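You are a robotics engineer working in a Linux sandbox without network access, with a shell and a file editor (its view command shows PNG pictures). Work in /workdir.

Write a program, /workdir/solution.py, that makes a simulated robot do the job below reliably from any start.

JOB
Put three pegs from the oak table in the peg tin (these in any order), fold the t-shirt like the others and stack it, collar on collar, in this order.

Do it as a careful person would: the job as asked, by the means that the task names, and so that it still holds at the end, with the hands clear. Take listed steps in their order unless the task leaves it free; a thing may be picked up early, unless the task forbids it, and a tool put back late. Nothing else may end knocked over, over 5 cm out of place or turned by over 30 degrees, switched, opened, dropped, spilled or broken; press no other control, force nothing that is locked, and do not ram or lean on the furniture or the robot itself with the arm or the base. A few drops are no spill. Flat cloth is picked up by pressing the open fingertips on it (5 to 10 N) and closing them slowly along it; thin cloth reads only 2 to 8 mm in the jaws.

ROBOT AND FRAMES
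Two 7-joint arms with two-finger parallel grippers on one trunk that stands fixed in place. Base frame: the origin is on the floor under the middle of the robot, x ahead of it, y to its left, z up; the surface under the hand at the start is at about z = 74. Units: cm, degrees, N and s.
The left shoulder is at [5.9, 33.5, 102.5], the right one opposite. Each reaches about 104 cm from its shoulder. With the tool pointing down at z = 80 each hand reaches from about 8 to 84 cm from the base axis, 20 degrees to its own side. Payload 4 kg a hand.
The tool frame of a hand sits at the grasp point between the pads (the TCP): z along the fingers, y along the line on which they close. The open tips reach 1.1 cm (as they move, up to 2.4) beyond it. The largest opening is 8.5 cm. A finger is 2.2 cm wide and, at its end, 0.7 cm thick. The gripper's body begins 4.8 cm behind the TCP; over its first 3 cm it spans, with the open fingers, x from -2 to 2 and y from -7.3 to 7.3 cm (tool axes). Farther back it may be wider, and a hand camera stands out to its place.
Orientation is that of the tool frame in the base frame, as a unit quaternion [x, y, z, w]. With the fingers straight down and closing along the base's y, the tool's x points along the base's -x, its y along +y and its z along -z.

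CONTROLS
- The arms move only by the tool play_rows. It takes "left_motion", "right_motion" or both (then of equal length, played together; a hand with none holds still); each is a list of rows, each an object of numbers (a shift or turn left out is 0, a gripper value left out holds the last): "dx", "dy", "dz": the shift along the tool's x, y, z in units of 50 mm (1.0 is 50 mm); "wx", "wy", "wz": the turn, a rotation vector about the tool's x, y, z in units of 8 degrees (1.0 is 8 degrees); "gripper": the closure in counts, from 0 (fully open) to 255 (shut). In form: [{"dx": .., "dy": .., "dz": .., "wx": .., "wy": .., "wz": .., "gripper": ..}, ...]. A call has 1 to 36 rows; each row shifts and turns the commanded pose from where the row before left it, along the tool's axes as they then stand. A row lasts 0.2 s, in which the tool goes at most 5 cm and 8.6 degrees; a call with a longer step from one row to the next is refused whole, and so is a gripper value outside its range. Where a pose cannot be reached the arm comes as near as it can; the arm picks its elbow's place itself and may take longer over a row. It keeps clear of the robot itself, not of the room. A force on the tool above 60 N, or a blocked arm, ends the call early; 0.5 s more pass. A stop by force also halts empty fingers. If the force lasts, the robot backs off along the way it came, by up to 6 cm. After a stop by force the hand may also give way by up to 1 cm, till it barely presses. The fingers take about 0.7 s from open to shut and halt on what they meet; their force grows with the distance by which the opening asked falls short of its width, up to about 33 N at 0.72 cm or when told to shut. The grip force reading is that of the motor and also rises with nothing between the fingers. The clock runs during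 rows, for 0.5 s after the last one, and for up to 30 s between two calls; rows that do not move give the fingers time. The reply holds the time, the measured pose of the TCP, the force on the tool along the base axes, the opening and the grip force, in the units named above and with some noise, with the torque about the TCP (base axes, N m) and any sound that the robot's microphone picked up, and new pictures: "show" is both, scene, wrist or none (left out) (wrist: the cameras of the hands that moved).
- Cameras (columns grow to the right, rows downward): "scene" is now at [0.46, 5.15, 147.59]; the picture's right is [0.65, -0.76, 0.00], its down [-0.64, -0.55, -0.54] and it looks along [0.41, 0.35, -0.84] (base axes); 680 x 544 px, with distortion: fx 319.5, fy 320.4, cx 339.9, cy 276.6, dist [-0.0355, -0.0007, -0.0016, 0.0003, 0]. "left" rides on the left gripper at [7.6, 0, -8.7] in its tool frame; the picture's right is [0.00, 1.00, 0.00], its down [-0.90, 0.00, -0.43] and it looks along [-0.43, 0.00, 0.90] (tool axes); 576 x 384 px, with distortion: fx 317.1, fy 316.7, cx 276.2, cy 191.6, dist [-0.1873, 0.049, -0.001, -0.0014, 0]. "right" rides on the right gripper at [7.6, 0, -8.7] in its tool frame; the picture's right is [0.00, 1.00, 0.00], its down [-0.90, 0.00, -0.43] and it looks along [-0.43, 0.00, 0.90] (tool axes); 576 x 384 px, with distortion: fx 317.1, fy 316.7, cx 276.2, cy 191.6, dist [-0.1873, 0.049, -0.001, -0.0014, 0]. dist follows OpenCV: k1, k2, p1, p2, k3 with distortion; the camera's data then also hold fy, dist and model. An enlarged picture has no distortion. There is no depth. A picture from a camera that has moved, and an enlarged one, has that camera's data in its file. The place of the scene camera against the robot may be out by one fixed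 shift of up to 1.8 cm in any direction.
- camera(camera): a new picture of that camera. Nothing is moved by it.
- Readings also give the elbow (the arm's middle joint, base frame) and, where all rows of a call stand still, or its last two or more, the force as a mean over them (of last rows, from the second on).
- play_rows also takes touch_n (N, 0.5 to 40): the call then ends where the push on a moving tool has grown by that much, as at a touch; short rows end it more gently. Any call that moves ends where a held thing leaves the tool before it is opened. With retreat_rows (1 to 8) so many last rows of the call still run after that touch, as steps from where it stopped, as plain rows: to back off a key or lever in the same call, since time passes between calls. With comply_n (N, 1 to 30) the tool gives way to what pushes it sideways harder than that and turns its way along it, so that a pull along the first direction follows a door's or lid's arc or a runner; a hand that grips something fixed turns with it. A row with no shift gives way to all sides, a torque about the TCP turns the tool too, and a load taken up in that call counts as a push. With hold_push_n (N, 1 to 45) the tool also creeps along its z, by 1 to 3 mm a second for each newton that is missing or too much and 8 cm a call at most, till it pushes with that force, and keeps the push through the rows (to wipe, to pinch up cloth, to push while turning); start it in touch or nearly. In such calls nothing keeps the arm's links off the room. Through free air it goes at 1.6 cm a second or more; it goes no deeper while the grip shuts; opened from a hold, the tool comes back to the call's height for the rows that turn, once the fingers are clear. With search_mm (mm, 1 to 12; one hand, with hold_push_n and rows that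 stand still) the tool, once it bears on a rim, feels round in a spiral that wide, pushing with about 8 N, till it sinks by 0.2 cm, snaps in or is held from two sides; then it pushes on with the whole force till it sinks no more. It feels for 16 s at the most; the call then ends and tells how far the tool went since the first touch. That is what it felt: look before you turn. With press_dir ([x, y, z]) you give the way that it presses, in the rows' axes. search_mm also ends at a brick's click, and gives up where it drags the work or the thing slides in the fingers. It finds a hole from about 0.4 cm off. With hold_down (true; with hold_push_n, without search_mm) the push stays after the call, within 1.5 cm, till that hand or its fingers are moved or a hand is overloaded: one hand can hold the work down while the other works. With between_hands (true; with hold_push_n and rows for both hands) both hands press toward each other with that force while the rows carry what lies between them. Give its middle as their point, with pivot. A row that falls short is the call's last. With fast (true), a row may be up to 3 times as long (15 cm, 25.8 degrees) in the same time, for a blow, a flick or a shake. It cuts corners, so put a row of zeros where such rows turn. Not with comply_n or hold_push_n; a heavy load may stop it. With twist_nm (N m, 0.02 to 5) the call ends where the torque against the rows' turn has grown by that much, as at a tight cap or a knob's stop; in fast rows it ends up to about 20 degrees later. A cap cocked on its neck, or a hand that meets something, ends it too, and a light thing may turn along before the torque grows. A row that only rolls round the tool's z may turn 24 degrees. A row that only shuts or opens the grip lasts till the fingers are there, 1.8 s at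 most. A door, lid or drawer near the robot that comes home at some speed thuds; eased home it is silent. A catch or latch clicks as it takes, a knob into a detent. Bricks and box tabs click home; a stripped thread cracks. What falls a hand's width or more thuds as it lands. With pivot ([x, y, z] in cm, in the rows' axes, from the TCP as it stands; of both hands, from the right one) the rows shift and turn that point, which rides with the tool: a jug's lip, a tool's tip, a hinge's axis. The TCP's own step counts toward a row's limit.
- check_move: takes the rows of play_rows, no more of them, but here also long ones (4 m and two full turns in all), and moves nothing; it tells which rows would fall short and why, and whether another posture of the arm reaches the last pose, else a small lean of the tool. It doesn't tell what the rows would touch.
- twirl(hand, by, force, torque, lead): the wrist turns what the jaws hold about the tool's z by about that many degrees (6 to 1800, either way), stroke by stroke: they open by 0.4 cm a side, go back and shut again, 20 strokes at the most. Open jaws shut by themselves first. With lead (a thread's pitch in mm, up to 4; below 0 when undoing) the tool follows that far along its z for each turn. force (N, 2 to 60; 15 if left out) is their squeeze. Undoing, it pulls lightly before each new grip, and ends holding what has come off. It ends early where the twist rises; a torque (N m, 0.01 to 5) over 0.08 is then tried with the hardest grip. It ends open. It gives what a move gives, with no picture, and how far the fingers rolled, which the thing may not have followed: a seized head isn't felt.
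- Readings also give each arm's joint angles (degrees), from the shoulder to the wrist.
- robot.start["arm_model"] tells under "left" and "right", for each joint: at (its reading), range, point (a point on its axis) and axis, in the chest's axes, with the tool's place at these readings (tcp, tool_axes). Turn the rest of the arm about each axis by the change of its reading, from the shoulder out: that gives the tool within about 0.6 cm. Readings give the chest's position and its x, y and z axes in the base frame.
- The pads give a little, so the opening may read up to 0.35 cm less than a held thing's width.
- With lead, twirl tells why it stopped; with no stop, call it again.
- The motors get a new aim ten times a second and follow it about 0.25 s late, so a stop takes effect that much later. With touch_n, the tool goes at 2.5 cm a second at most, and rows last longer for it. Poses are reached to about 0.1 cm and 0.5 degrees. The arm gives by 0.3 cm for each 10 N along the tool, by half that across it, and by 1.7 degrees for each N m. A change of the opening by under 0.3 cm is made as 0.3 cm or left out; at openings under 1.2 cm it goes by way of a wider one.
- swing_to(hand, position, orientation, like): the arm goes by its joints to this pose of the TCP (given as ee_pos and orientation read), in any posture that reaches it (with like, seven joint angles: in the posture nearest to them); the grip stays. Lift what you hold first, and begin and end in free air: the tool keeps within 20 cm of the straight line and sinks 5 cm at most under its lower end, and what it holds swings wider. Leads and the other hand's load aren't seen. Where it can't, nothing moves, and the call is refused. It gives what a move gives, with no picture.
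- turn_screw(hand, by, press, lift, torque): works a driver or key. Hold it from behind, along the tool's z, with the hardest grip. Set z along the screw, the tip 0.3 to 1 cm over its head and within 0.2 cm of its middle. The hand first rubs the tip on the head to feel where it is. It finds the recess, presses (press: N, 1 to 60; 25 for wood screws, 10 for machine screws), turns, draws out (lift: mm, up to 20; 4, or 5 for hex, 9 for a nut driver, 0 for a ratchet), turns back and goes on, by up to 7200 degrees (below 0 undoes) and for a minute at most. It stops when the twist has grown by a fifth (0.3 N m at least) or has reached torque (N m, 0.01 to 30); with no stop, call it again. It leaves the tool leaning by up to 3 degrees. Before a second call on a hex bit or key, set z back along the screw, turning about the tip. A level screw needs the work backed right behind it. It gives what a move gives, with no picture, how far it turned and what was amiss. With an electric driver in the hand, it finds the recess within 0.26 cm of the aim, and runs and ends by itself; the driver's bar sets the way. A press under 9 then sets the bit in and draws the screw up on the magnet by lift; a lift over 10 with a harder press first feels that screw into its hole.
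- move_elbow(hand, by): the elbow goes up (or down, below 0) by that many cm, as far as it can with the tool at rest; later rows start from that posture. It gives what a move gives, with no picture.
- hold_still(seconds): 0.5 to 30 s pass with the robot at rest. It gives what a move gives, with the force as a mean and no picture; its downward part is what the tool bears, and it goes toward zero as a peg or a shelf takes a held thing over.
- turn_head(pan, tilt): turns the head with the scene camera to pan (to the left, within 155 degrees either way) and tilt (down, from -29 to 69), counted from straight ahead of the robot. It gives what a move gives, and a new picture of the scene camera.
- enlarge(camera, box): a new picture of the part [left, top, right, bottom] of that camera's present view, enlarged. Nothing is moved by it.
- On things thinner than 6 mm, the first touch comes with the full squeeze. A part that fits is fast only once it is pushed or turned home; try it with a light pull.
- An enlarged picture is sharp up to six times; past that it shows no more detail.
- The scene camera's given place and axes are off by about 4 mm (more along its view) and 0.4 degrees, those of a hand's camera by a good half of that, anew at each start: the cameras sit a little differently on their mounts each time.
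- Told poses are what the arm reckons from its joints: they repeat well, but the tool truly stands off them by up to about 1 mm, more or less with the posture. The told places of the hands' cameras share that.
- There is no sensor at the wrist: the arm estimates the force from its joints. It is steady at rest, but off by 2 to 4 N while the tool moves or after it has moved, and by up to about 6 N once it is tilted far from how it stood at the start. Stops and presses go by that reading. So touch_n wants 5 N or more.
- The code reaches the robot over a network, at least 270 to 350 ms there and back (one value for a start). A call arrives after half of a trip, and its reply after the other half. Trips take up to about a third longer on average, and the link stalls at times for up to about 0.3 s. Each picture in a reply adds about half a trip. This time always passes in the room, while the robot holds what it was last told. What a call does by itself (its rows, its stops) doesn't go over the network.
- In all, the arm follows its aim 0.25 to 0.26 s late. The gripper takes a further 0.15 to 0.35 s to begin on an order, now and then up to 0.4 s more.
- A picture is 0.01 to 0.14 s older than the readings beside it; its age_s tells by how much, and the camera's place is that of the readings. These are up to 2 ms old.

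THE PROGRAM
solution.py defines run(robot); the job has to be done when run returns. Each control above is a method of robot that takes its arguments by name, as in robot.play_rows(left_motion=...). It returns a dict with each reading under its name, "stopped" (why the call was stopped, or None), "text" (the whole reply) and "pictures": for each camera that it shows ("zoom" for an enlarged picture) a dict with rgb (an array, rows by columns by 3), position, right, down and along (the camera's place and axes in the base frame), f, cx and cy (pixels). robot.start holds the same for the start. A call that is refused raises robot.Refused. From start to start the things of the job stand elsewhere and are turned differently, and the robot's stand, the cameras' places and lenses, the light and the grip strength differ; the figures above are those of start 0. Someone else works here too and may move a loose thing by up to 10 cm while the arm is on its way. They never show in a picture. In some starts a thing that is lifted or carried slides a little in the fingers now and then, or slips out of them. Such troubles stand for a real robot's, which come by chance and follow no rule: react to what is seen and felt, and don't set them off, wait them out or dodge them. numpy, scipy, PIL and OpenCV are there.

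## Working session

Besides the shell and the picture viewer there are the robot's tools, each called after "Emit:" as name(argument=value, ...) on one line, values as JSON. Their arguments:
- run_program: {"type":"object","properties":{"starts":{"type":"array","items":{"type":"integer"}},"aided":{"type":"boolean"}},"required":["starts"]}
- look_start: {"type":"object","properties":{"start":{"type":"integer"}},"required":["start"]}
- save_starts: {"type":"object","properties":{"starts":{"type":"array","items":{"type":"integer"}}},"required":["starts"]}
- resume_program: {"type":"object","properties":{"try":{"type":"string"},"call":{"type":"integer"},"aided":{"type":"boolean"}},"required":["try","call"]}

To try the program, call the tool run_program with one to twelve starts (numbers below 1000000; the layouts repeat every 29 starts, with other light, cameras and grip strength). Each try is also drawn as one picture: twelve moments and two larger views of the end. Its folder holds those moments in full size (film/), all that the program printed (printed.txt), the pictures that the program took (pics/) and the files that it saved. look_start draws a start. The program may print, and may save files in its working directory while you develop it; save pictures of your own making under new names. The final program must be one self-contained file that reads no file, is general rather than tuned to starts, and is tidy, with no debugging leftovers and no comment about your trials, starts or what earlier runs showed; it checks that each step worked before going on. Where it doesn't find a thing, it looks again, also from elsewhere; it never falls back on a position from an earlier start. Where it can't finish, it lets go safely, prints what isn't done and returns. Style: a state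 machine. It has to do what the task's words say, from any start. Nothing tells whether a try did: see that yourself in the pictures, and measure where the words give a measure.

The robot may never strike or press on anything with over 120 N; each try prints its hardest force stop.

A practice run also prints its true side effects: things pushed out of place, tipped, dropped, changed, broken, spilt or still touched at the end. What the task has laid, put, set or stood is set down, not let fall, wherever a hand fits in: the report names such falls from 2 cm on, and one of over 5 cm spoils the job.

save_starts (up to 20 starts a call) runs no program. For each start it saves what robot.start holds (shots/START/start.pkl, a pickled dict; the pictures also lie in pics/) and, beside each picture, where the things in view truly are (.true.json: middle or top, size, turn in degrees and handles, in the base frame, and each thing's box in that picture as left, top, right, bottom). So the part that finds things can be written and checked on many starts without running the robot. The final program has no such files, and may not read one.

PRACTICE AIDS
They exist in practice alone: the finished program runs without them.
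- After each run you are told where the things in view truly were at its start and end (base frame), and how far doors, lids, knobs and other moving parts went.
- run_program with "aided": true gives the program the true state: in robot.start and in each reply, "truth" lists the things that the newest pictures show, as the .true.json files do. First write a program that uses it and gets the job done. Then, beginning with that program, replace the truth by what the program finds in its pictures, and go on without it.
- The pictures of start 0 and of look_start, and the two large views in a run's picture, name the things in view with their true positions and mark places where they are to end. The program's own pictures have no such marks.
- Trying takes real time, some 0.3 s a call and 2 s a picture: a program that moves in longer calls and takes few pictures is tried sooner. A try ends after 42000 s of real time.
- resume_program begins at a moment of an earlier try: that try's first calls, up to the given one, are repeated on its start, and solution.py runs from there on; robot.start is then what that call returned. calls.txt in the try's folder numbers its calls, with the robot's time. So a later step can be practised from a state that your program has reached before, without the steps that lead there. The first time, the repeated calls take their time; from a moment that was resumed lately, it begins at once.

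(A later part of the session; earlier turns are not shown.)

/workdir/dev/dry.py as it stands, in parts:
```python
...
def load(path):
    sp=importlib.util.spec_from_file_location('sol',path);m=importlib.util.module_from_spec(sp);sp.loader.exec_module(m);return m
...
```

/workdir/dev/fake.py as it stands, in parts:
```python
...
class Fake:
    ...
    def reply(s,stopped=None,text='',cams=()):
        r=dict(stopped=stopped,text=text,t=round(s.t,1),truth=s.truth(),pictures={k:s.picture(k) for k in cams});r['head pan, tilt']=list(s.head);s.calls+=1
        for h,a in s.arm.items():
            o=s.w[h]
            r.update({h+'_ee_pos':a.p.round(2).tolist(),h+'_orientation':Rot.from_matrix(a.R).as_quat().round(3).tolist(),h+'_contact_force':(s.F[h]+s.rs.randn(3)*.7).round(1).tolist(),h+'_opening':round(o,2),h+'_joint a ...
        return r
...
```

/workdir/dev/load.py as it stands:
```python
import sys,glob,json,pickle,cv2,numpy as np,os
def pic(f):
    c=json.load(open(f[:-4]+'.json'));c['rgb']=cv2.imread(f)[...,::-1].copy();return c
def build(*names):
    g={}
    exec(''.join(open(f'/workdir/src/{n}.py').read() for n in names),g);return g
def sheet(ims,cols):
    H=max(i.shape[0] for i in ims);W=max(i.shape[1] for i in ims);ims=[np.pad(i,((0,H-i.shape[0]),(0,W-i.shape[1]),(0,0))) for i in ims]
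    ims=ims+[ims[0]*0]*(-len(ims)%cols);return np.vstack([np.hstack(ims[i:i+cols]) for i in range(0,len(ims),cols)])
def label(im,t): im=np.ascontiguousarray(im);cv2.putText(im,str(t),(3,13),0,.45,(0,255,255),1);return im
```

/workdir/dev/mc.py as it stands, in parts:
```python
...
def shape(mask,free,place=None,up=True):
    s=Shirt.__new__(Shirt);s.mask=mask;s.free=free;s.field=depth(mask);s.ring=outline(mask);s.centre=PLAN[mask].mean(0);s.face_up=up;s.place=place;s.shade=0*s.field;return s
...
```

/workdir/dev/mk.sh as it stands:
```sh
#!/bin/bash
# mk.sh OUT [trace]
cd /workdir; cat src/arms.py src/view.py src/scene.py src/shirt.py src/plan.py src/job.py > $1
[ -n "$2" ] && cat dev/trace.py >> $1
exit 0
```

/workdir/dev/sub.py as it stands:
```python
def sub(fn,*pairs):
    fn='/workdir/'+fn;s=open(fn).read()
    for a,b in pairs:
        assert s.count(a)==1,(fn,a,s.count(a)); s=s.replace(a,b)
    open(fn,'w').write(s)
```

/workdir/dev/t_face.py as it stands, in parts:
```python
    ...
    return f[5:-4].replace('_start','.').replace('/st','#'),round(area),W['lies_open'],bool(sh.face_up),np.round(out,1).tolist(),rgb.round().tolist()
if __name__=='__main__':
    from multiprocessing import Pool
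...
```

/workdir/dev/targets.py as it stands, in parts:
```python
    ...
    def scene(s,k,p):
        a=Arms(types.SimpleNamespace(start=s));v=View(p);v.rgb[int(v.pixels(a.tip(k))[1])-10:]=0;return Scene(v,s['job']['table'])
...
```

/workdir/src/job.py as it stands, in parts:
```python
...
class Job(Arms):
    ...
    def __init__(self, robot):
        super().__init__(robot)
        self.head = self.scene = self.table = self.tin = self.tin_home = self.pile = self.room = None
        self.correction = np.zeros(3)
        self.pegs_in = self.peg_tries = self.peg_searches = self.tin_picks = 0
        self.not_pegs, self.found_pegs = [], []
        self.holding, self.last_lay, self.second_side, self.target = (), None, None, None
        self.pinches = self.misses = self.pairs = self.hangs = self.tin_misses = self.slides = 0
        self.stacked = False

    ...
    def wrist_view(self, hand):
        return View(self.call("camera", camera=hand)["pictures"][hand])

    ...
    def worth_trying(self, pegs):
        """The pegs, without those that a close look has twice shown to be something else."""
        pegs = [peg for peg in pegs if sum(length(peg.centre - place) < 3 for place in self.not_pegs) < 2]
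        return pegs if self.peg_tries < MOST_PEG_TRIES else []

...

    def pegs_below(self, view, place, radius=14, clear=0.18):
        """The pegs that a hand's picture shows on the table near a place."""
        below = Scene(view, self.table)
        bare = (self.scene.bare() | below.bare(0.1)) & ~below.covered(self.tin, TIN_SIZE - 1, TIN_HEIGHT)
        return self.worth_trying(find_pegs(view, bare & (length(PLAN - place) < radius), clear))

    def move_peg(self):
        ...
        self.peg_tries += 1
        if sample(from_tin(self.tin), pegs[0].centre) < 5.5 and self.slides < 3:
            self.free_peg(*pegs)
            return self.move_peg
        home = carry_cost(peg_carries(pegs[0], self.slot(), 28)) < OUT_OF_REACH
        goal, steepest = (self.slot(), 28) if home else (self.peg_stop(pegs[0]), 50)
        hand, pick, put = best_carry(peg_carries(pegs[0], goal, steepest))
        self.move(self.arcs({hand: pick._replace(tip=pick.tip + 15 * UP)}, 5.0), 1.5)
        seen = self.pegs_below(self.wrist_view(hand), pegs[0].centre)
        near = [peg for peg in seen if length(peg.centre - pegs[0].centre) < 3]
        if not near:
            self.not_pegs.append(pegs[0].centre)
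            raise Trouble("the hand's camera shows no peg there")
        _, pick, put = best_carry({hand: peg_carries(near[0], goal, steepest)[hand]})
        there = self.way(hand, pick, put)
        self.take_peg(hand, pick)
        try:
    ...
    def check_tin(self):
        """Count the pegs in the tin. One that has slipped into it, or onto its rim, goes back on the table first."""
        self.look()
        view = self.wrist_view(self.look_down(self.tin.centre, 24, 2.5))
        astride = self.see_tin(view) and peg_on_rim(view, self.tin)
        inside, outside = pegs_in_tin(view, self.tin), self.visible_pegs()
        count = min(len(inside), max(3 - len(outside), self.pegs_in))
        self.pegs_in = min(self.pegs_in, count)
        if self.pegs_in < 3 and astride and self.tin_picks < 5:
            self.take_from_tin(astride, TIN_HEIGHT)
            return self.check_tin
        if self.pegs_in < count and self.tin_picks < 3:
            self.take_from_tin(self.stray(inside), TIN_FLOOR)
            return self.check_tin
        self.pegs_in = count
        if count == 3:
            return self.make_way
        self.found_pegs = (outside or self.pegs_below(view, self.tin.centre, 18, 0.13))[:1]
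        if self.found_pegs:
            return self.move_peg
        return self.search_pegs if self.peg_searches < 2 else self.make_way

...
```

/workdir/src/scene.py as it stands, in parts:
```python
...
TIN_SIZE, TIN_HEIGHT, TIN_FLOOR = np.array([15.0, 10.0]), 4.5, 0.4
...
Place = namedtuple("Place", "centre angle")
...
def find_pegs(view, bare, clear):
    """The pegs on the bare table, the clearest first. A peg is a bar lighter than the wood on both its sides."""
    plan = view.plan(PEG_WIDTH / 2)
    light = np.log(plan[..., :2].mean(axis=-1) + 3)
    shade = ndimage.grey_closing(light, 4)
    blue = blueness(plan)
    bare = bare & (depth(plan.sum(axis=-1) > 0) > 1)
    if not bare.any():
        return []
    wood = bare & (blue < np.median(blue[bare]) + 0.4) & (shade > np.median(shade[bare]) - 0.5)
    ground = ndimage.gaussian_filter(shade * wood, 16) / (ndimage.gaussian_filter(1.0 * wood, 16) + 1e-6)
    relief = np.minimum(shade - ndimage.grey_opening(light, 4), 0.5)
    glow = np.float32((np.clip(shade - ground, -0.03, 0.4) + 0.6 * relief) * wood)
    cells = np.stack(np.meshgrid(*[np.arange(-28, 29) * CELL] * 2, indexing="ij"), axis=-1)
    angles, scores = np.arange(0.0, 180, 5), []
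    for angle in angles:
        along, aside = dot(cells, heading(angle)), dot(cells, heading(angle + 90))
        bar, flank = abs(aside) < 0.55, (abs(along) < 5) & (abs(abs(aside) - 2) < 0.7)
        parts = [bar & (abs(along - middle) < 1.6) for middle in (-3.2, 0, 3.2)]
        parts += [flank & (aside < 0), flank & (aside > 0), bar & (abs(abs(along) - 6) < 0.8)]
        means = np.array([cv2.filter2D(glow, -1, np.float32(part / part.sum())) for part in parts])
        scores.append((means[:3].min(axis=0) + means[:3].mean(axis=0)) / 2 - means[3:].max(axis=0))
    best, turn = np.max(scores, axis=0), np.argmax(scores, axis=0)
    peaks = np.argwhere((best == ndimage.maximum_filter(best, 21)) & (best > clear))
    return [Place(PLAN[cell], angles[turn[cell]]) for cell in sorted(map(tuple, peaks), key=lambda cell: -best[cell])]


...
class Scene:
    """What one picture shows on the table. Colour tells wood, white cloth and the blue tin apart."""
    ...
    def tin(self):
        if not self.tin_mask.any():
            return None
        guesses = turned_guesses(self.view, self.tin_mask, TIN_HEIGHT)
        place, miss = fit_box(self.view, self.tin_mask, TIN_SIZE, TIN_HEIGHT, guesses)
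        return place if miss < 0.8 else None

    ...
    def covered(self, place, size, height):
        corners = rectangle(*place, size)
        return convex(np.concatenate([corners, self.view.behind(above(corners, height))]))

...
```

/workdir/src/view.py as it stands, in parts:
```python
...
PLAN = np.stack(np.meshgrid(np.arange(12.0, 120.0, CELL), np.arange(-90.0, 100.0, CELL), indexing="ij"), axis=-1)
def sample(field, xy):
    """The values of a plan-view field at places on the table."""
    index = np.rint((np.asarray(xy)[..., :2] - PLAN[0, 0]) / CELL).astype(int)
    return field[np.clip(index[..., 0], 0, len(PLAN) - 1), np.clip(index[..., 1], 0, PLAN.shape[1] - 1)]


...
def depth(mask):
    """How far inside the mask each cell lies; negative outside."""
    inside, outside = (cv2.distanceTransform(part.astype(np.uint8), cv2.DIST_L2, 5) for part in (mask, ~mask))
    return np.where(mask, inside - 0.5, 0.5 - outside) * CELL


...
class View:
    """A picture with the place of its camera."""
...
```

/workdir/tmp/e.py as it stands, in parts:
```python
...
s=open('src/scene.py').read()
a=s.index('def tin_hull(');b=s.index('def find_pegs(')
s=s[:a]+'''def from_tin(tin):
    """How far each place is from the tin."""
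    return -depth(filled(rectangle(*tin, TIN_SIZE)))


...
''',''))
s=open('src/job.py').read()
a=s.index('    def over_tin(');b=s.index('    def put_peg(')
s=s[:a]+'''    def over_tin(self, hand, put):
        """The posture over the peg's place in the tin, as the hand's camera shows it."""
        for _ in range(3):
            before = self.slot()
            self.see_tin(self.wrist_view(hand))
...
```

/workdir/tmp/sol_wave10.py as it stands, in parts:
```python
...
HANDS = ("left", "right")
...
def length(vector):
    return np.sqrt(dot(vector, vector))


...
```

```bash
cd /workdir && export OMP_NUM_THREADS=1 OPENBLAS_NUM_THREADS=1 && cat > tmp/v.py <<'EOF'
import sys;sys.path.insert(0,'dev')
from load import *
def last(d,n):
    f=[f for f in sorted(glob.glob(d+'/st*.pkl')) if int(f[-7:-4])<=n][-1];s=pickle.load(open(f,'rb'));k,p=list(s['pictures'].items())[0]
    return label(cv2.resize(p['rgb'][...,::-1],None,fx=640/p['rgb'].shape[1],fy=640/p['rgb'].shape[1]),d[-7:]+f[-7:-4]+k)
ims=[last('runs/027_start5',150),last('runs/027_start5',152),last('runs/027_start5',147),last('runs/027_start16',151),last('runs/027_start16',153),last('runs/027_start2',140)]
cv2.imwrite('tmp/a.png',sheet(ims,3))
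EOF
python3 tmp/v.py
```

```text
(no output)
```

View /workdir/tmp/a.png

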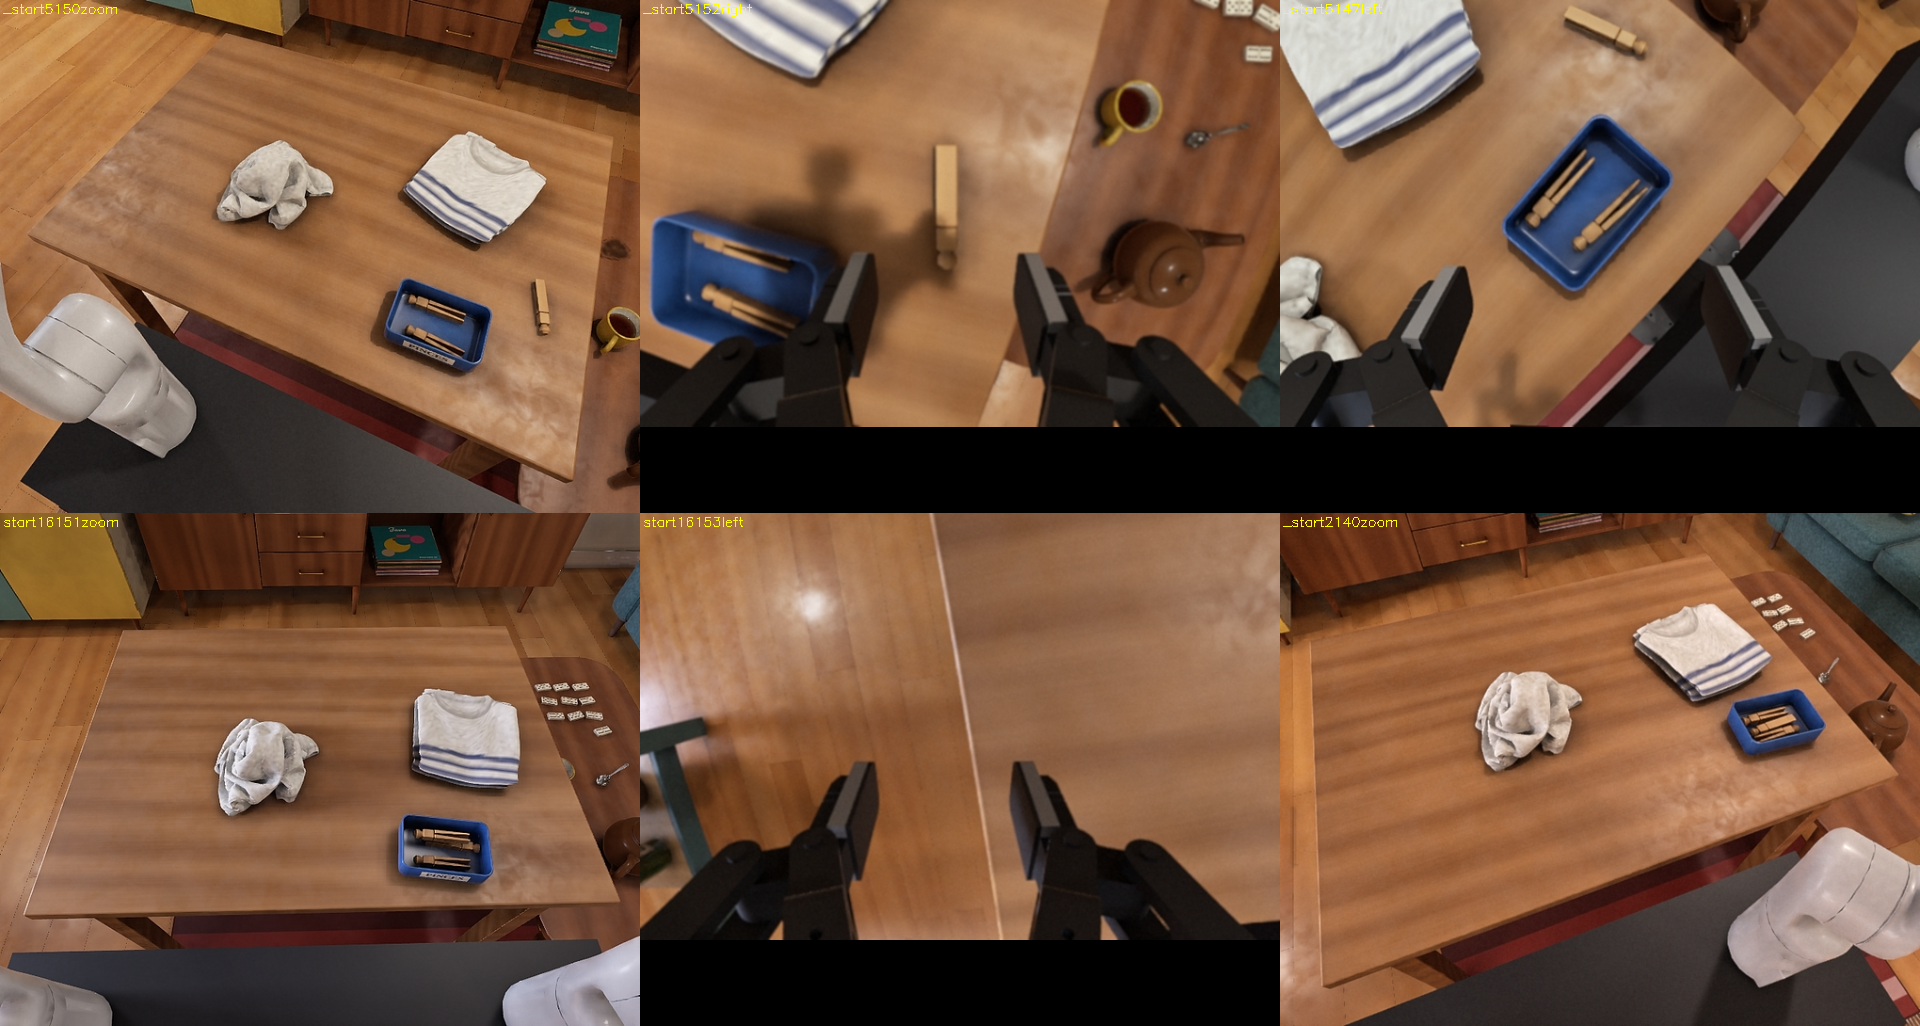

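```bash
cd /workdir && export OMP_NUM_THREADS=1 OPENBLAS_NUM_THREADS=1 && nproc && cat > dev/pegscores.py <<'EOF'
"""Scores of the pegs in the hands' approach pictures, and in the head's."""
from load import *
import multiprocessing as mp
src=''.join(open(f'/workdir/src/{n}.py').read() for n in ('arms','view','scene'))
src=src.replace("return [Place(PLAN[cell], angles[turn[cell]]) for","return [(PLAN[cell], angles[turn[cell]],best[cell]) for")
exec(src)
def one(d):
    out=[];head=None
    for f in sorted(glob.glob(d+'/st*.pkl')):
        s=pickle.load(open(f,'rb'));k,p=list(s['pictures'].items())[0];j=s.get('job',{})
        if k=='zoom' and j.get('table') is not None: head=(p,j)
        if k not in HANDS or not head or abs(s[k+'_opening']-5)>.3 or not 89<s[k+'_ee_pos'][2]<93 or not j.get('tin'): continue
        sc=Scene(View(head[0],j['correction']),j['table']);v=View(p);below=Scene(v,j['table']);tin=Place(*j['tin'])
        tip=(s[k+'_ee_pos']+Rotation.from_quat(s[k+'_orientation']).apply([0,0,2.4]))[:2]
        bare=(sc.bare()|below.bare(.1))&~below.covered(tin,TIN_SIZE-1,TIN_HEIGHT)
        r=find_pegs(v,bare&(length(PLAN-tip)<14),.04);near=[x[2] for x in r if length(x[0]-tip)<3]
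        h=[x[2] for x in find_pegs(sc.view,sc.bare(),.08) if length(x[0]-tip)<3]
        out.append((f[5:],k,round(max(near,default=0),2),round(max(h,default=0),2),round(float(sample(depth(sc.top),tip)),1),[round(x[2],2) for x in r if length(x[0]-tip)>=3][:2]))
    return out
if __name__=='__main__':
    with mp.Pool(os.cpu_count()) as P: R=sum(P.map(one,sys.argv[1:],1),[])
    pickle.dump(R,open('tmp/pegscores.pkl','wb'))
    print(len(R))
    for r in sorted(R,key=lambda r:r[2])[:60]: print(*[str(x).replace('np.float32','').replace('np.float64','') for x in r])
EOF
ls -d runs/02[0-7]_* | wc -l; timeout 560 python3 dev/pegscores.py $(ls -d runs/02[2-7]_*)
```

```text
1
54
214
025_start22/st112.pkl left 0 0.18 1.4 [(0.04), (0.04)]
025_start22/st123.pkl left 0 0.18 1.4 [(0.05), (0.05)]
025_start22/st133.pkl left 0 0.15 1.4 [(0.06), (0.05)]
025_start22/st143.pkl left 0 0.15 1.6 [(0.06), (0.05)]
025_start22/st177.pkl left 0 0.14 1.6 [(0.06), (0.06)]
025_start22/st187.pkl left 0 0.14 1.6 [(0.06), (0.06)]
027_start2/st102.pkl right 0 0.14 1.6 [(0.12), (0.09)]
027_start2/st112.pkl right 0 0.13 1.4 [(0.11), (0.08)]
027_start22/st076.pkl left 0 0.18 0.9 [(0.05)]
027_start22/st086.pkl left 0 0.17 1.1 [(0.05)]
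027_start22/st096.pkl left 0 0.16 1.1 [(0.07), (0.05)]
027_start22/st134.pkl left 0 0.16 1.4 [(0.06), (0.05)]
027_start16/st163.pkl left 0.06 0.11 1.4 [(0.07), (0.07)]
027_start16/st133.pkl left 0.07 0.12 0.9 [(0.08), (0.08)]
027_start2/st201.pkl right 0.07 0.11 1.6 [(0.06), (0.04)]
027_start2/st152.pkl left 0.08 0.13 1.1 [(0.12), (0.11)]
027_start16/st103.pkl left 0.09 0.12 1.4 [(0.13), (0.13)]
027_start16/st123.pkl left 0.09 0.12 1.6 [(0.13), (0.12)]
027_start16/st153.pkl left 0.09 0.11 1.4 [(0.11), (0.11)]
027_start16/st113.pkl left 0.1 0.12 1.1 [(0.12), (0.11)]
027_start16/st143.pkl left 0.1 0.11 1.1 [(0.12), (0.12)]
027_start2/st122.pkl left 0.1 0.13 1.4 [(0.14), (0.1)]
027_start2/st132.pkl left 0.1 0.13 1.1 [(0.12), (0.09)]
027_start2/st142.pkl left 0.1 0.13 1.4 [(0.12), (0.09)]
027_start16/st093.pkl left 0.11 0.12 1.4 [(0.11), (0.11)]
027_start2/st162.pkl left 0.11 0.12 1.1 [(0.11), (0.09)]
027_start5/st152.pkl right 0.12 0.23 8.4 [(0.08), (0.07)]
027_start2/st092.pkl left 0.13 0.13 1.4 [(0.13), (0.13)]
027_start5/st162.pkl right 0.13 0.24 8.4 [(0.08), (0.06)]
025_start22/st524.pkl right 0.17 0 33.9 [(0.06), (0.04)]
025_start22/st259.pkl right 0.18 0 34.1 [(0.05), (0.05)]
025_start22/st281.pkl right 0.18 0 33.9 [(0.05), (0.05)]
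025_start22/st435.pkl right 0.18 0 33.9 [(0.05), (0.05)]
025_start22/st458.pkl right 0.18 0 33.9 [(0.06), (0.04)]
025_start22/st568.pkl right 0.18 0 34.1 [(0.05), (0.05)]
025_start22/st590.pkl right 0.18 0 34.1 [(0.05), (0.05)]
025_start22/st612.pkl right 0.18 0 33.9 [(0.05), (0.05)]
025_start22/st700.pkl right 0.18 0 34.1 [(0.05), (0.05)]
025_start22/st744.pkl right 0.18 0 33.9 [(0.05), (0.05)]
025_start22/st789.pkl right 0.18 0 33.9 [(0.06), (0.05)]
025_start22/st833.pkl right 0.18 0 33.9 [(0.06), (0.04)]
025_start18/st121.pkl right 0.19 0.31 7.1 [(0.09), (0.08)]
025_start22/st325.pkl right 0.19 0 33.9 [(0.05), (0.05)]
025_start22/st347.pkl right 0.19 0 33.9 [(0.05), (0.05)]
025_start22/st369.pkl right 0.19 0 33.9 [(0.05), (0.05)]
025_start22/st391.pkl right 0.19 0 33.4 [(0.05), (0.05)]
025_start22/st413.pkl right 0.19 0 33.9 [(0.05), (0.05)]
025_start22/st546.pkl right 0.19 0 33.9 [(0.05), (0.05)]
025_start22/st634.pkl right 0.19 0 34.1 [(0.06), (0.05)]
025_start22/st678.pkl right 0.19 0 33.6 [(0.05), (0.05)]
025_start22/st722.pkl right 0.19 0 33.6 [(0.05), (0.05)]
025_start22/st766.pkl right 0.19 0 33.9 [(0.05), (0.05)]
025_start22/st855.pkl right 0.19 0 34.1 [(0.06), (0.05)]
025_start22/st877.pkl right 0.19 0 33.9 [(0.06), (0.05)]
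025_start22/st921.pkl right 0.19 0 34.1 [(0.06), (0.04)]
025_start22/st943.pkl right 0.19 0 33.9 [(0.06), (0.05)]
025_start22/st965.pkl right 0.19 0 33.9 [(0.06), (0.04)]
025_start22/st303.pkl right 0.2 0 34.1 [(0.05), (0.05)]
025_start22/st480.pkl right 0.2 0 33.9 [(0.05), (0.04)]
025_start22/st502.pkl right 0.2 0 34.1 [(0.05), (0.05)]
```

```bash
cd /workdir && export OMP_NUM_THREADS=1 OPENBLAS_NUM_THREADS=1 && python3 - <<'EOF'
import sys,pickle;sys.path.insert(0,'dev')
from sub import sub
R=pickle.load(open('tmp/pegscores.pkl','rb'))
ok=[r for r in R if r[4]>2.5 and r[3]>0]
print(len(ok),'head',sorted(round(float(r[3]),2) for r in ok)[:8],'hand',sorted(round(float(r[2]),2) for r in ok)[:8],'edge',sorted(r[4] for r in ok)[:8])
print('others',sorted(round(float(x),2) for r in ok for x in r[5] if x>.075))
sub('src/job.py',('''        """The pegs, without those that a close look has twice shown to be something else."""
        pegs = [peg for peg in pegs if sum(length(peg.centre - place) < 3 for place in self.not_pegs) < 2]
''','''        """The pegs, without the table's shining edge and what a close look has twice shown to be something else."""
        pegs = [peg for peg in pegs if sample(depth(self.scene.top), peg.centre) > 2.4
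                and sum(length(peg.centre - place) < 3 for place in self.not_pegs) < 2]
'''),("def pegs_below(self, view, place, radius=14, clear=0.18):","def pegs_below(self, view, place, clear=0.13):"),
("bare & (length(PLAN - place) < radius), clear))","bare & (length(PLAN - place) < 17), clear))"),
("self.pegs_below(self.wrist_view(hand), pegs[0].centre)","self.pegs_below(self.wrist_view(hand), pegs[0].centre, 0.09)"),
("self.pegs_below(view, self.tin.centre, 18, 0.13)","self.pegs_below(view, self.tin.centre)"))
EOF
cat dev/dry.py | head -70
```

```text
151 head [0.17, 0.2, 0.21, 0.22, 0.23, 0.23, 0.24, 0.24] hand [0.12, 0.13, 0.19, 0.21, 0.21, 0.22, 0.23, 0.23] edge [3.9, 4.9, 4.9, 4.9, 5.1, 5.6, 5.9, 6.1]
others [0.08, 0.08, 0.08, 0.08, 0.08, 0.08, 0.08, 0.08, 0.08, 0.08, 0.08, 0.08, 0.08, 0.08, 0.08, 0.08, 0.08, 0.08, 0.08, 0.08, 0.08, 0.08, 0.08, 0.08, 0.08, 0.08, 0.08, 0.08, 0.08, 0.08, 0.08, 0.08, 0.08, 0.08, 0.08, 0.08, 0.08, 0.09, 0.09, 0.09, 0.09, 0.09, 0.09, 0.09, 0.09, 0.09, 0.09, 0.09, 0.09, 0.09, 0.09, 0.1, 0.1, 0.11, 0.11, 0.11, 0.11, 0.11, 0.11, 0.11, 0.11, 0.11, 0.12, 0.12, 0.12, 0.12, 0.16, 0.16, 0.21, 0.22, 0.25, 0.31, 0.32, 0.39]
"""dry.py STARTS: run tmp/sol.py on the stand-in."""
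import sys,os,time,importlib.util,traceback,shutil
sys.path.insert(0,'/workdir/dev')
from fake import *
from cam import Cam
def load(path):
    sp=importlib.util.spec_from_file_location('sol',path);m=importlib.util.module_from_spec(sp);sp.loader.exec_module(m);return m
def verdict(f):
    R=rotv([0,0,np.radians(f.pile[1])]);l=(f.X()-[*f.pile[0],78.1])@R;lo,hi=l.min(0),l.max(0)
    T=rotv([0,0,np.radians(f.tin[1])]);n=sum((abs(((q['p']-[*f.tin[0],0])@T)[:2])<[4,4.5]).all() for q in f.pegs)
    return f"pegs {n} x {lo[0]:.1f}..{hi[0]:.1f} y {lo[1]:.1f}..{hi[1]:.1f} z {lo[2]:.1f}..{hi[2]:.1f} neck {l[f.c.keys[4]].round(1)}"
def one(start):
    d=f'/workdir/tmp/dry{start}';shutil.rmtree(d,ignore_errors=True);os.makedirs(d);t=time.time();f=Fake(start,start//29,**eval(os.environ.get('PAR','{}')));f.cam=Cam(f);os.chdir(d)
    try: load('/workdir/tmp/sol.py').run(f)
    except Exception: traceback.print_exc()
    print(start,'t',round(f.t),'active',round(f.active),'real',round(time.time()-t),'shift',f.cam.shift.round(1),verdict(f),f.notes[:8],flush=True)
    if f.film: cv2.imwrite('film.png',sheet(f.film,6))
if __name__=='__main__':
    from multiprocessing import Pool
    Pool(2).map(one,list(map(int,sys.argv[1:])),1)
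```

```bash
cd /workdir && dev/mk.sh solution.py && awk 'length>120' solution.py; python3 -c "import ast;ast.parse(open('solution.py').read())"; grep -n "tin_hull\|radius" solution.py | head; mkdir -p old11 && cp src/*.py old11/ && cp solution.py tmp/sol_wave11.py
```

```text
142:        for point, radius, margin in ((camera, 3, 3), (tip - 12 * pointing, 4.5, 2), (wrist, 5, 7)):
143:            cost = cost + over(room - radius - dot((point - tip)[..., :2], unit(apart)), margin, 0.3)
294:                angle, radius, z, yaw = start + (end - start) * index / len(stations)
295:                tip = with_z(SHOULDER[hand][:2] + radius * heading(angle), z)
374:def opened(mask, radius):
375:    return depth(depth(mask) > radius) > -radius
378:def closed(mask, radius):
379:    return ~opened(~mask, radius)
```

Emit:
run_program(starts=[319,325,341,342,322,323,326,327,329,330,331,333])

```text
start 319: the program ran to its end; ended at 414 s after 145 calls; force stops 0; side effects: none; picture: runs/028_start319/film.png
truly, at the start (base frame, cm): peg middle [63.9, 52.8, 74.8], turned -8.0 degrees; dolly tin top [30.6, 2.0, 74.4], turned -85.0 degrees; peg middle [39.4, 29.0, 74.8], turned 79.0 degrees; peg middle [30.6, 27.2, 74.8], turned 119.0 degrees; white t-shirt middle [50.5, 38.8, 77.3], its own corners (two of the hem, then the upper outer ends) [[47.5, 39.7, 77.3], [50.2, 35.4, 74.1], [53.0, 44.8, 74.1], [55.0, 27.5, 74.1]], the middle of its top edge [55.6, 36.7, 74.1], 18% lying open; folded white t-shirt middle [53.3, 4.1, 77.1], turned -91.0 degrees; folded white t-shirt middle [54.2, 4.3, 75.0], turned -94.0 degrees; peg tin middle [30.6, 2.0, 76.2], turned -85.0 degrees
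truly, at the end (base frame, cm): peg middle [33.2, 2.0, 75.2], turned -84.0 degrees; dolly tin top [30.9, 2.0, 74.4], turned -85.0 degrees; peg middle [28.9, 1.9, 75.2], turned 95.0 degrees; peg middle [31.0, 1.9, 75.2], turned -85.0 degrees; white t-shirt middle [53.6, 4.1, 79.4], its own corners (two of the hem, then the upper outer ends) [[64.7, 9.9, 79.0], [64.6, -2.6, 78.9], [59.0, 6.7, 80.0], [57.9, 3.4, 78.7]], the middle of its top edge [65.4, 4.9, 78.3], 27% lying open
move_peg: stopped in row 8 (left hand): the held thing left the tool; the commanded pose is now the measured one

start 325: the program ran to its end; ended at 491 s after 177 calls; force stops 0; side effects: none; picture: runs/028_start325/film.png
truly, at the start (base frame, cm): peg middle [67.9, 11.5, 74.8], turned 82.0 degrees; dolly tin top [40.1, 14.0, 74.4], turned 94.0 degrees; peg middle [51.2, 44.5, 74.8], turned 175.0 degrees; peg middle [79.2, 25.7, 74.8], turned -20.0 degrees; white t-shirt middle [60.5, 28.8, 77.3], its own corners (two of the hem, then the upper outer ends) [[57.5, 29.8, 77.3], [60.1, 25.4, 74.1], [63.0, 34.9, 74.1], [65.0, 17.5, 74.1]], the middle of its top edge [65.6, 26.7, 74.1], 18% lying open
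truly, at the end (base frame, cm): peg middle [43.4, 13.1, 75.2], turned -88.0 degrees; dolly tin top [40.8, 13.8, 74.4], turned 92.0 degrees; peg middle [38.3, 13.8, 75.2], turned -87.0 degrees; peg middle [40.8, 14.1, 75.2], turned 92.0 degrees; white t-shirt middle [61.0, -12.9, 79.5], its own corners (two of the hem, then the upper outer ends) [[69.3, -3.0, 79.4], [73.7, -10.0, 78.8], [64.5, -9.9, 79.5], [66.4, -11.4, 79.1]], the middle of its top edge [71.8, -7.8, 79.0], 26% lying open

start 341: the program ran to its end; ended at 456 s after 170 calls; force stops 0; side effects: none; picture: runs/028_start341/film.png
truly, at the start (base frame, cm): peg middle [74.2, 40.0, 74.8], turned 150.0 degrees; dolly tin top [49.7, 0.3, 74.4], turned 14.0 degrees; peg middle [42.6, 16.9, 74.8], turned -120.0 degrees; peg middle [73.9, 0.4, 74.8], turned 34.0 degrees; white t-shirt middle [65.1, 23.2, 77.3], its own corners (two of the hem, then the upper outer ends) [[62.0, 22.8, 77.3], [66.2, 19.9, 74.1], [65.0, 29.7, 74.1], [73.8, 14.6, 74.1]], the middle of its top edge [70.7, 23.3, 74.1], 18% lying open
truly, at the end (base frame, cm): peg middle [49.7, -1.0, 75.2], turned -166.0 degrees; dolly tin top [49.4, 1.2, 74.4], turned 14.0 degrees; peg middle [48.7, 3.5, 75.2], turned -169.0 degrees; peg middle [49.6, 1.2, 75.2], turned 14.0 degrees; white t-shirt middle [63.8, -27.3, 79.3], its own corners (two of the hem, then the upper outer ends) [[75.2, -24.5, 79.2], [76.1, -35.9, 78.9], [67.3, -25.5, 80.4], [68.4, -30.8, 78.6]], the middle of its top edge [75.5, -28.3, 79.5], 27% lying open
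move_peg: the jaws missed the peg

start 342: the program ran to its end; ended at 504 s after 181 calls; force stops 0; side effects: none; picture: runs/028_start342/film.png
truly, at the start (base frame, cm): peg middle [63.9, 59.3, 74.8], turned -116.0 degrees; dolly tin top [55.9, 16.2, 74.4], turned 101.0 degrees; peg middle [75.0, 11.8, 74.8], turned -28.0 degrees; peg middle [46.9, 35.3, 74.8], turned -153.0 degrees; white t-shirt middle [66.0, 36.3, 77.3], its own corners (two of the hem, then the upper outer ends) [[63.3, 37.9, 77.3], [64.9, 33.0, 74.1], [69.9, 41.5, 74.1], [67.7, 24.2, 74.1]], the middle of its top edge [70.5, 33.1, 74.1], 19% lying open; peg tin middle [55.9, 16.2, 76.2], turned 101.0 degrees
truly, at the end (base frame, cm): peg middle [54.4, 15.0, 75.2], turned -78.0 degrees; dolly tin top [56.2, 16.2, 74.4], turned 102.0 degrees; peg middle [59.6, 17.4, 75.2], turned 100.0 degrees; peg middle [56.7, 16.9, 75.2], turned 101.0 degrees; white t-shirt middle [71.8, -13.7, 79.5], its own corners (two of the hem, then the upper outer ends) [[83.5, -11.4, 79.2], [84.2, -20.9, 78.5], [76.4, -14.9, 80.1], [76.3, -13.4, 79.1]], the middle of its top edge [83.9, -14.3, 79.1], 26% lying open

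start 322: the program ran to its end; ended at 407 s after 144 calls; force stops 0; side effects: none; picture: runs/028_start322/film.png
truly, at the start (base frame, cm): peg middle [60.3, 50.3, 74.8], turned 80.0 degrees; dolly tin top [45.0, -13.9, 74.4], turned 97.0 degrees; peg middle [57.2, 11.6, 74.8], turned -29.0 degrees; peg middle [36.1, 19.3, 74.8], turned -11.0 degrees; white t-shirt middle [55.5, 33.8, 77.3], its own corners (two of the hem, then the upper outer ends) [[52.5, 34.7, 77.3], [55.2, 30.4, 74.1], [58.0, 39.8, 74.1], [60.0, 22.5, 74.1]], the middle of its top edge [60.6, 31.7, 74.1], 18% lying open; peg tin middle [45.0, -13.9, 76.2], turned 97.0 degrees
truly, at the end (base frame, cm): peg middle [47.6, -13.9, 75.2], turned -84.0 degrees; dolly tin top [45.3, -13.8, 74.4], turned 97.0 degrees; peg middle [43.2, -13.7, 75.2], turned 96.0 degrees; peg middle [45.1, -13.3, 75.2], turned -81.0 degrees; white t-shirt middle [68.8, -10.2, 79.5], its own corners (two of the hem, then the upper outer ends) [[78.3, -0.1, 78.5], [79.2, -15.8, 79.0], [73.4, -5.6, 79.4], [74.6, -9.4, 79.7]], the middle of its top edge [80.1, -9.5, 78.6], 27% lying open

start 323: the program ran to its end; ended at 402 s after 141 calls; force stops 0; side effects: none; picture: runs/028_start323/film.png
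truly, at the start (base frame, cm): peg middle [37.7, 22.6, 74.8], turned 121.0 degrees; dolly tin top [36.0, -22.2, 74.4], turned -76.0 degrees; peg middle [39.4, -2.0, 74.8], turned 39.0 degrees; peg middle [67.8, 42.1, 74.8], turned 13.0 degrees; white t-shirt middle [61.0, 14.6, 77.3], its own corners (two of the hem, then the upper outer ends) [[58.3, 16.2, 77.3], [59.9, 11.3, 74.1], [64.8, 19.9, 74.1], [62.9, 2.6, 74.1]], the middle of its top edge [65.6, 11.5, 74.1], 18% lying open; peg tin middle [36.0, -22.2, 76.2], turned -76.0 degrees
truly, at the end (base frame, cm): peg middle [37.6, -21.9, 75.2], turned -73.0 degrees; dolly tin top [35.7, -22.3, 74.4], turned -76.0 degrees; peg middle [33.4, -22.4, 75.2], turned 104.0 degrees; peg middle [35.6, -22.5, 75.2], turned -74.0 degrees; white t-shirt middle [64.1, -24.2, 79.6], its own corners (two of the hem, then the upper outer ends) [[74.8, -17.4, 79.1], [76.2, -24.0, 79.5], [68.9, -19.9, 80.4], [67.5, -22.5, 79.0]], the middle of its top edge [75.3, -21.9, 80.1], 26% lying open

start 326: the program ran to its end; ended at 417 s after 145 calls; force stops 0; side effects: none; picture: runs/028_start326/film.png
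truly, at the start (base frame, cm): peg middle [60.0, 40.7, 74.8], turned -8.0 degrees; dolly tin top [29.4, -28.5, 74.4], turned -95.0 degrees; peg middle [34.3, -0.2, 74.8], turned 50.0 degrees; peg middle [28.6, 14.9, 74.8], turned 61.0 degrees; white t-shirt middle [54.7, 10.3, 77.3], its own corners (two of the hem, then the upper outer ends) [[51.6, 11.1, 77.3], [54.5, 6.8, 74.1], [57.0, 16.4, 74.1], [59.6, -0.8, 74.1]], the middle of its top edge [59.9, 8.4, 74.1], 18% lying open; folded white t-shirt middle [52.2, -21.3, 77.1], turned -88.0 degrees; folded white t-shirt middle [53.1, -20.7, 75.0], turned -90.0 degrees; peg tin middle [29.4, -28.5, 76.2], turned -95.0 degrees
truly, at the end (base frame, cm): peg middle [32.0, -28.6, 75.2], turned -96.0 degrees; dolly tin top [29.7, -28.5, 74.4], turned -95.0 degrees; peg middle [27.7, -28.6, 75.2], turned -97.0 degrees; peg middle [29.8, -28.4, 75.2], turned 85.0 degrees; white t-shirt middle [51.9, -20.9, 79.5], its own corners (two of the hem, then the upper outer ends) [[64.8, -14.6, 78.5], [65.2, -26.6, 79.1], [55.9, -18.9, 78.8], [55.4, -22.9, 79.1]], the middle of its top edge [62.9, -20.5, 78.8], 26% lying open

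start 327: the program ran to its end; ended at 428 s after 156 calls; force stops 0; side effects: none; picture: runs/028_start327/film.png
truly, at the start (base frame, cm): peg middle [53.5, 33.4, 74.8], turned 27.0 degrees; dolly tin top [43.7, -23.7, 74.4], turned -90.0 degrees; peg middle [43.6, -38.3, 74.8], turned -144.0 degrees; peg middle [72.4, -13.6, 74.8], turned -149.0 degrees; white t-shirt middle [61.8, 19.8, 77.3], its own corners (two of the hem, then the upper outer ends) [[59.5, 21.9, 77.3], [60.0, 16.8, 74.1], [66.6, 24.1, 74.1], [61.1, 7.6, 74.1]], the middle of its top edge [65.6, 15.7, 74.1], 18% lying open; peg tin middle [43.7, -23.7, 76.2], turned -90.0 degrees; folded white t-shirt middle [64.0, -33.1, 77.1], turned -92.0 degrees; folded white t-shirt middle [64.9, -33.0, 75.0], turned -94.0 degrees
truly, at the end (base frame, cm): peg middle [46.3, -23.9, 75.2], turned -90.0 degrees; dolly tin top [44.0, -23.8, 74.4], turned -90.0 degrees; peg middle [42.5, -25.9, 75.2], turned -83.0 degrees; peg middle [44.2, -24.1, 75.9], turned -87.0 degrees; white t-shirt middle [64.0, -33.4, 79.4], its own corners (two of the hem, then the upper outer ends) [[76.0, -29.8, 79.1], [75.0, -36.6, 79.4], [69.6, -33.1, 80.2], [66.6, -32.7, 79.8]], the middle of its top edge [75.6, -32.8, 78.9], 26% lying open
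move_peg: the jaws missed the peg

start 329: the program ran to its end; ended at 416 s after 144 calls; force stops 0; side effects: none; picture: runs/028_start329/film.png
truly, at the start (base frame, cm): peg middle [65.7, 50.7, 74.8], turned -165.0 degrees; dolly tin top [50.7, -14.8, 74.4], turned -85.0 degrees; peg middle [67.7, 15.5, 74.8], turned -2.0 degrees; peg middle [45.3, 19.6, 74.8], turned 55.0 degrees; white t-shirt middle [60.5, 28.8, 77.3], its own corners (two of the hem, then the upper outer ends) [[57.5, 29.8, 77.3], [60.1, 25.4, 74.1], [63.0, 34.9, 74.1], [65.0, 17.5, 74.1]], the middle of its top edge [65.6, 26.7, 74.1], 18% lying open; peg tin middle [50.7, -14.8, 76.2], turned -85.0 degrees
truly, at the end (base frame, cm): peg middle [53.0, -14.0, 75.2], turned 96.0 degrees; dolly tin top [50.4, -14.8, 74.4], turned -84.0 degrees; peg middle [47.4, -14.9, 75.2], turned 97.0 degrees; peg middle [50.3, -15.2, 75.2], turned -84.0 degrees; white t-shirt middle [74.8, -16.0, 79.4], its own corners (two of the hem, then the upper outer ends) [[84.0, -8.4, 79.1], [88.9, -19.9, 78.5], [78.0, -13.4, 78.8], [80.7, -16.9, 79.4]], the middle of its top edge [86.1, -12.5, 78.9], 28% lying open

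start 330: the program ran to its end; ended at 405 s after 139 calls; force stops 0; side effects: none; picture: runs/028_start330/film.png
truly, at the start (base frame, cm): peg middle [56.2, 35.2, 74.8], turned -64.0 degrees; dolly tin top [59.6, -8.3, 74.4], turned 163.0 degrees; peg middle [37.9, -28.4, 74.8], turned 85.0 degrees; peg middle [44.4, 14.5, 74.8], turned -111.0 degrees; white t-shirt middle [66.3, 17.0, 77.3], its own corners (two of the hem, then the upper outer ends) [[63.3, 18.0, 77.3], [66.0, 13.6, 74.1], [68.9, 23.0, 74.1], [70.7, 5.7, 74.1]], the middle of its top edge [71.4, 14.9, 74.1], 18% lying open; peg tin middle [59.6, -8.3, 76.2], turned 163.0 degrees; folded white t-shirt middle [65.1, -29.4, 77.1], turned -99.0 degrees; folded white t-shirt middle [66.1, -29.8, 75.0], turned -102.0 degrees
truly, at the end (base frame, cm): peg middle [58.8, -9.9, 75.2], turned 163.0 degrees; dolly tin top [59.6, -8.1, 74.4], turned 163.0 degrees; peg middle [60.7, -6.0, 75.2], turned -18.0 degrees; peg middle [59.8, -7.9, 75.2], turned 161.0 degrees; white t-shirt middle [65.1, -29.1, 79.5], its own corners (two of the hem, then the upper outer ends) [[78.8, -25.2, 79.0], [76.3, -34.8, 79.4], [69.9, -29.5, 79.0], [68.7, -33.9, 80.6]], the middle of its top edge [76.3, -31.2, 79.1], 26% lying open

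start 331: the program ran to its end; ended at 463 s after 158 calls; force stops 0; side effects: none; picture: runs/028_start331/film.png
truly, at the start (base frame, cm): peg middle [59.9, -11.4, 74.8], turned 18.0 degrees; dolly tin top [36.2, -23.0, 74.4], turned -120.0 degrees; peg middle [59.7, 28.0, 74.8], turned 31.0 degrees; peg middle [40.3, -7.8, 74.8], turned 168.0 degrees; white t-shirt middle [51.4, 11.8, 77.3], its own corners (two of the hem, then the upper outer ends) [[48.2, 11.6, 77.3], [52.3, 8.5, 74.1], [51.6, 18.3, 74.1], [59.6, 2.9, 74.1]], the middle of its top edge [56.9, 11.7, 74.1], 18% lying open; peg tin middle [36.2, -23.0, 76.2], turned -120.0 degrees; folded white t-shirt middle [63.8, -31.0, 77.1], turned -64.0 degrees; folded white t-shirt middle [64.5, -30.2, 75.0], turned -67.0 degrees
truly, at the end (base frame, cm): peg middle [38.1, -24.7, 75.2], turned -119.0 degrees; dolly tin top [36.5, -23.1, 74.4], turned -120.0 degrees; peg middle [34.6, -22.0, 75.2], turned 60.0 degrees; peg middle [36.9, -22.4, 75.2], turned 59.0 degrees; white t-shirt middle [63.9, -31.7, 79.5], its own corners (two of the hem, then the upper outer ends) [[71.9, -21.7, 79.0], [75.5, -29.8, 78.9], [67.7, -28.4, 78.7], [67.7, -31.0, 80.0]], the middle of its top edge [75.1, -28.1, 78.9], 27% lying open
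unfold: stopped in row 8 (right hand): the held thing left the tool; the commanded pose is now the measured one

start 333: the program ran to its end; ended at 436 s after 155 calls; force stops 0; side effects: none; picture: runs/028_start333/film.png
truly, at the start (base frame, cm): peg middle [33.5, -3.2, 74.8], turned 160.0 degrees; dolly tin top [36.0, -39.2, 74.4], turned -110.0 degrees; peg middle [35.9, 20.6, 74.8], turned 122.0 degrees; peg middle [51.7, 31.8, 74.8], turned -62.0 degrees; white t-shirt middle [54.9, 11.5, 77.3], its own corners (two of the hem, then the upper outer ends) [[52.0, 12.7, 77.3], [54.2, 8.1, 74.1], [58.0, 17.2, 74.1], [58.2, -0.2, 74.1]], the middle of its top edge [59.8, 8.9, 74.1], 18% lying open; folded white t-shirt middle [59.2, -23.0, 77.1], turned -76.0 degrees; folded white t-shirt middle [60.2, -21.7, 75.0], turned -78.0 degrees; peg tin middle [36.0, -39.2, 76.2], turned -110.0 degrees
truly, at the end (base frame, cm): peg middle [38.4, -40.2, 75.2], turned -112.0 degrees; dolly tin top [35.9, -39.1, 74.4], turned -109.0 degrees; peg middle [33.2, -38.2, 75.2], turned -105.0 degrees; peg middle [36.1, -38.6, 75.2], turned -109.0 degrees; white t-shirt middle [59.2, -23.1, 79.5], its own corners (two of the hem, then the upper outer ends) [[69.7, -14.6, 79.0], [71.7, -23.4, 79.3], [62.4, -17.7, 79.5], [64.8, -21.4, 79.0]], the middle of its top edge [71.0, -21.2, 79.2], 27% lying open
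```

```bash
cd /workdir && export OMP_NUM_THREADS=1 OPENBLAS_NUM_THREADS=1 && cat dev/final.py && python3 dev/final.py runs/028_*
```

```text
"""final.py RUNS: the last picture of a hand, over the pile, in the true pile's frame (lines: pile, and 2.5 cm round it)."""
from load import *
globals().update(build('arms','view'))
import packet
ims=[]
for d in sys.argv[1:]:
    c,a=packet.pile(int(d.split('start')[1])%29)
    F=[f for f in sorted(glob.glob(d+'/pics/*.png')) if f.endswith(('left.png','right.png'))]
    for f in F[::-1]:
        v=View(pic(f))
        if v.position[2]>105: break
    ims.append(label(packet.top(v,c,a,5.4,int(os.environ.get('PX',10))),d[-12:]+' '+os.path.basename(f)[:-4]))
cv2.imwrite('tmp/a.png',sheet(ims,int(os.environ.get('COLS',4))))
```

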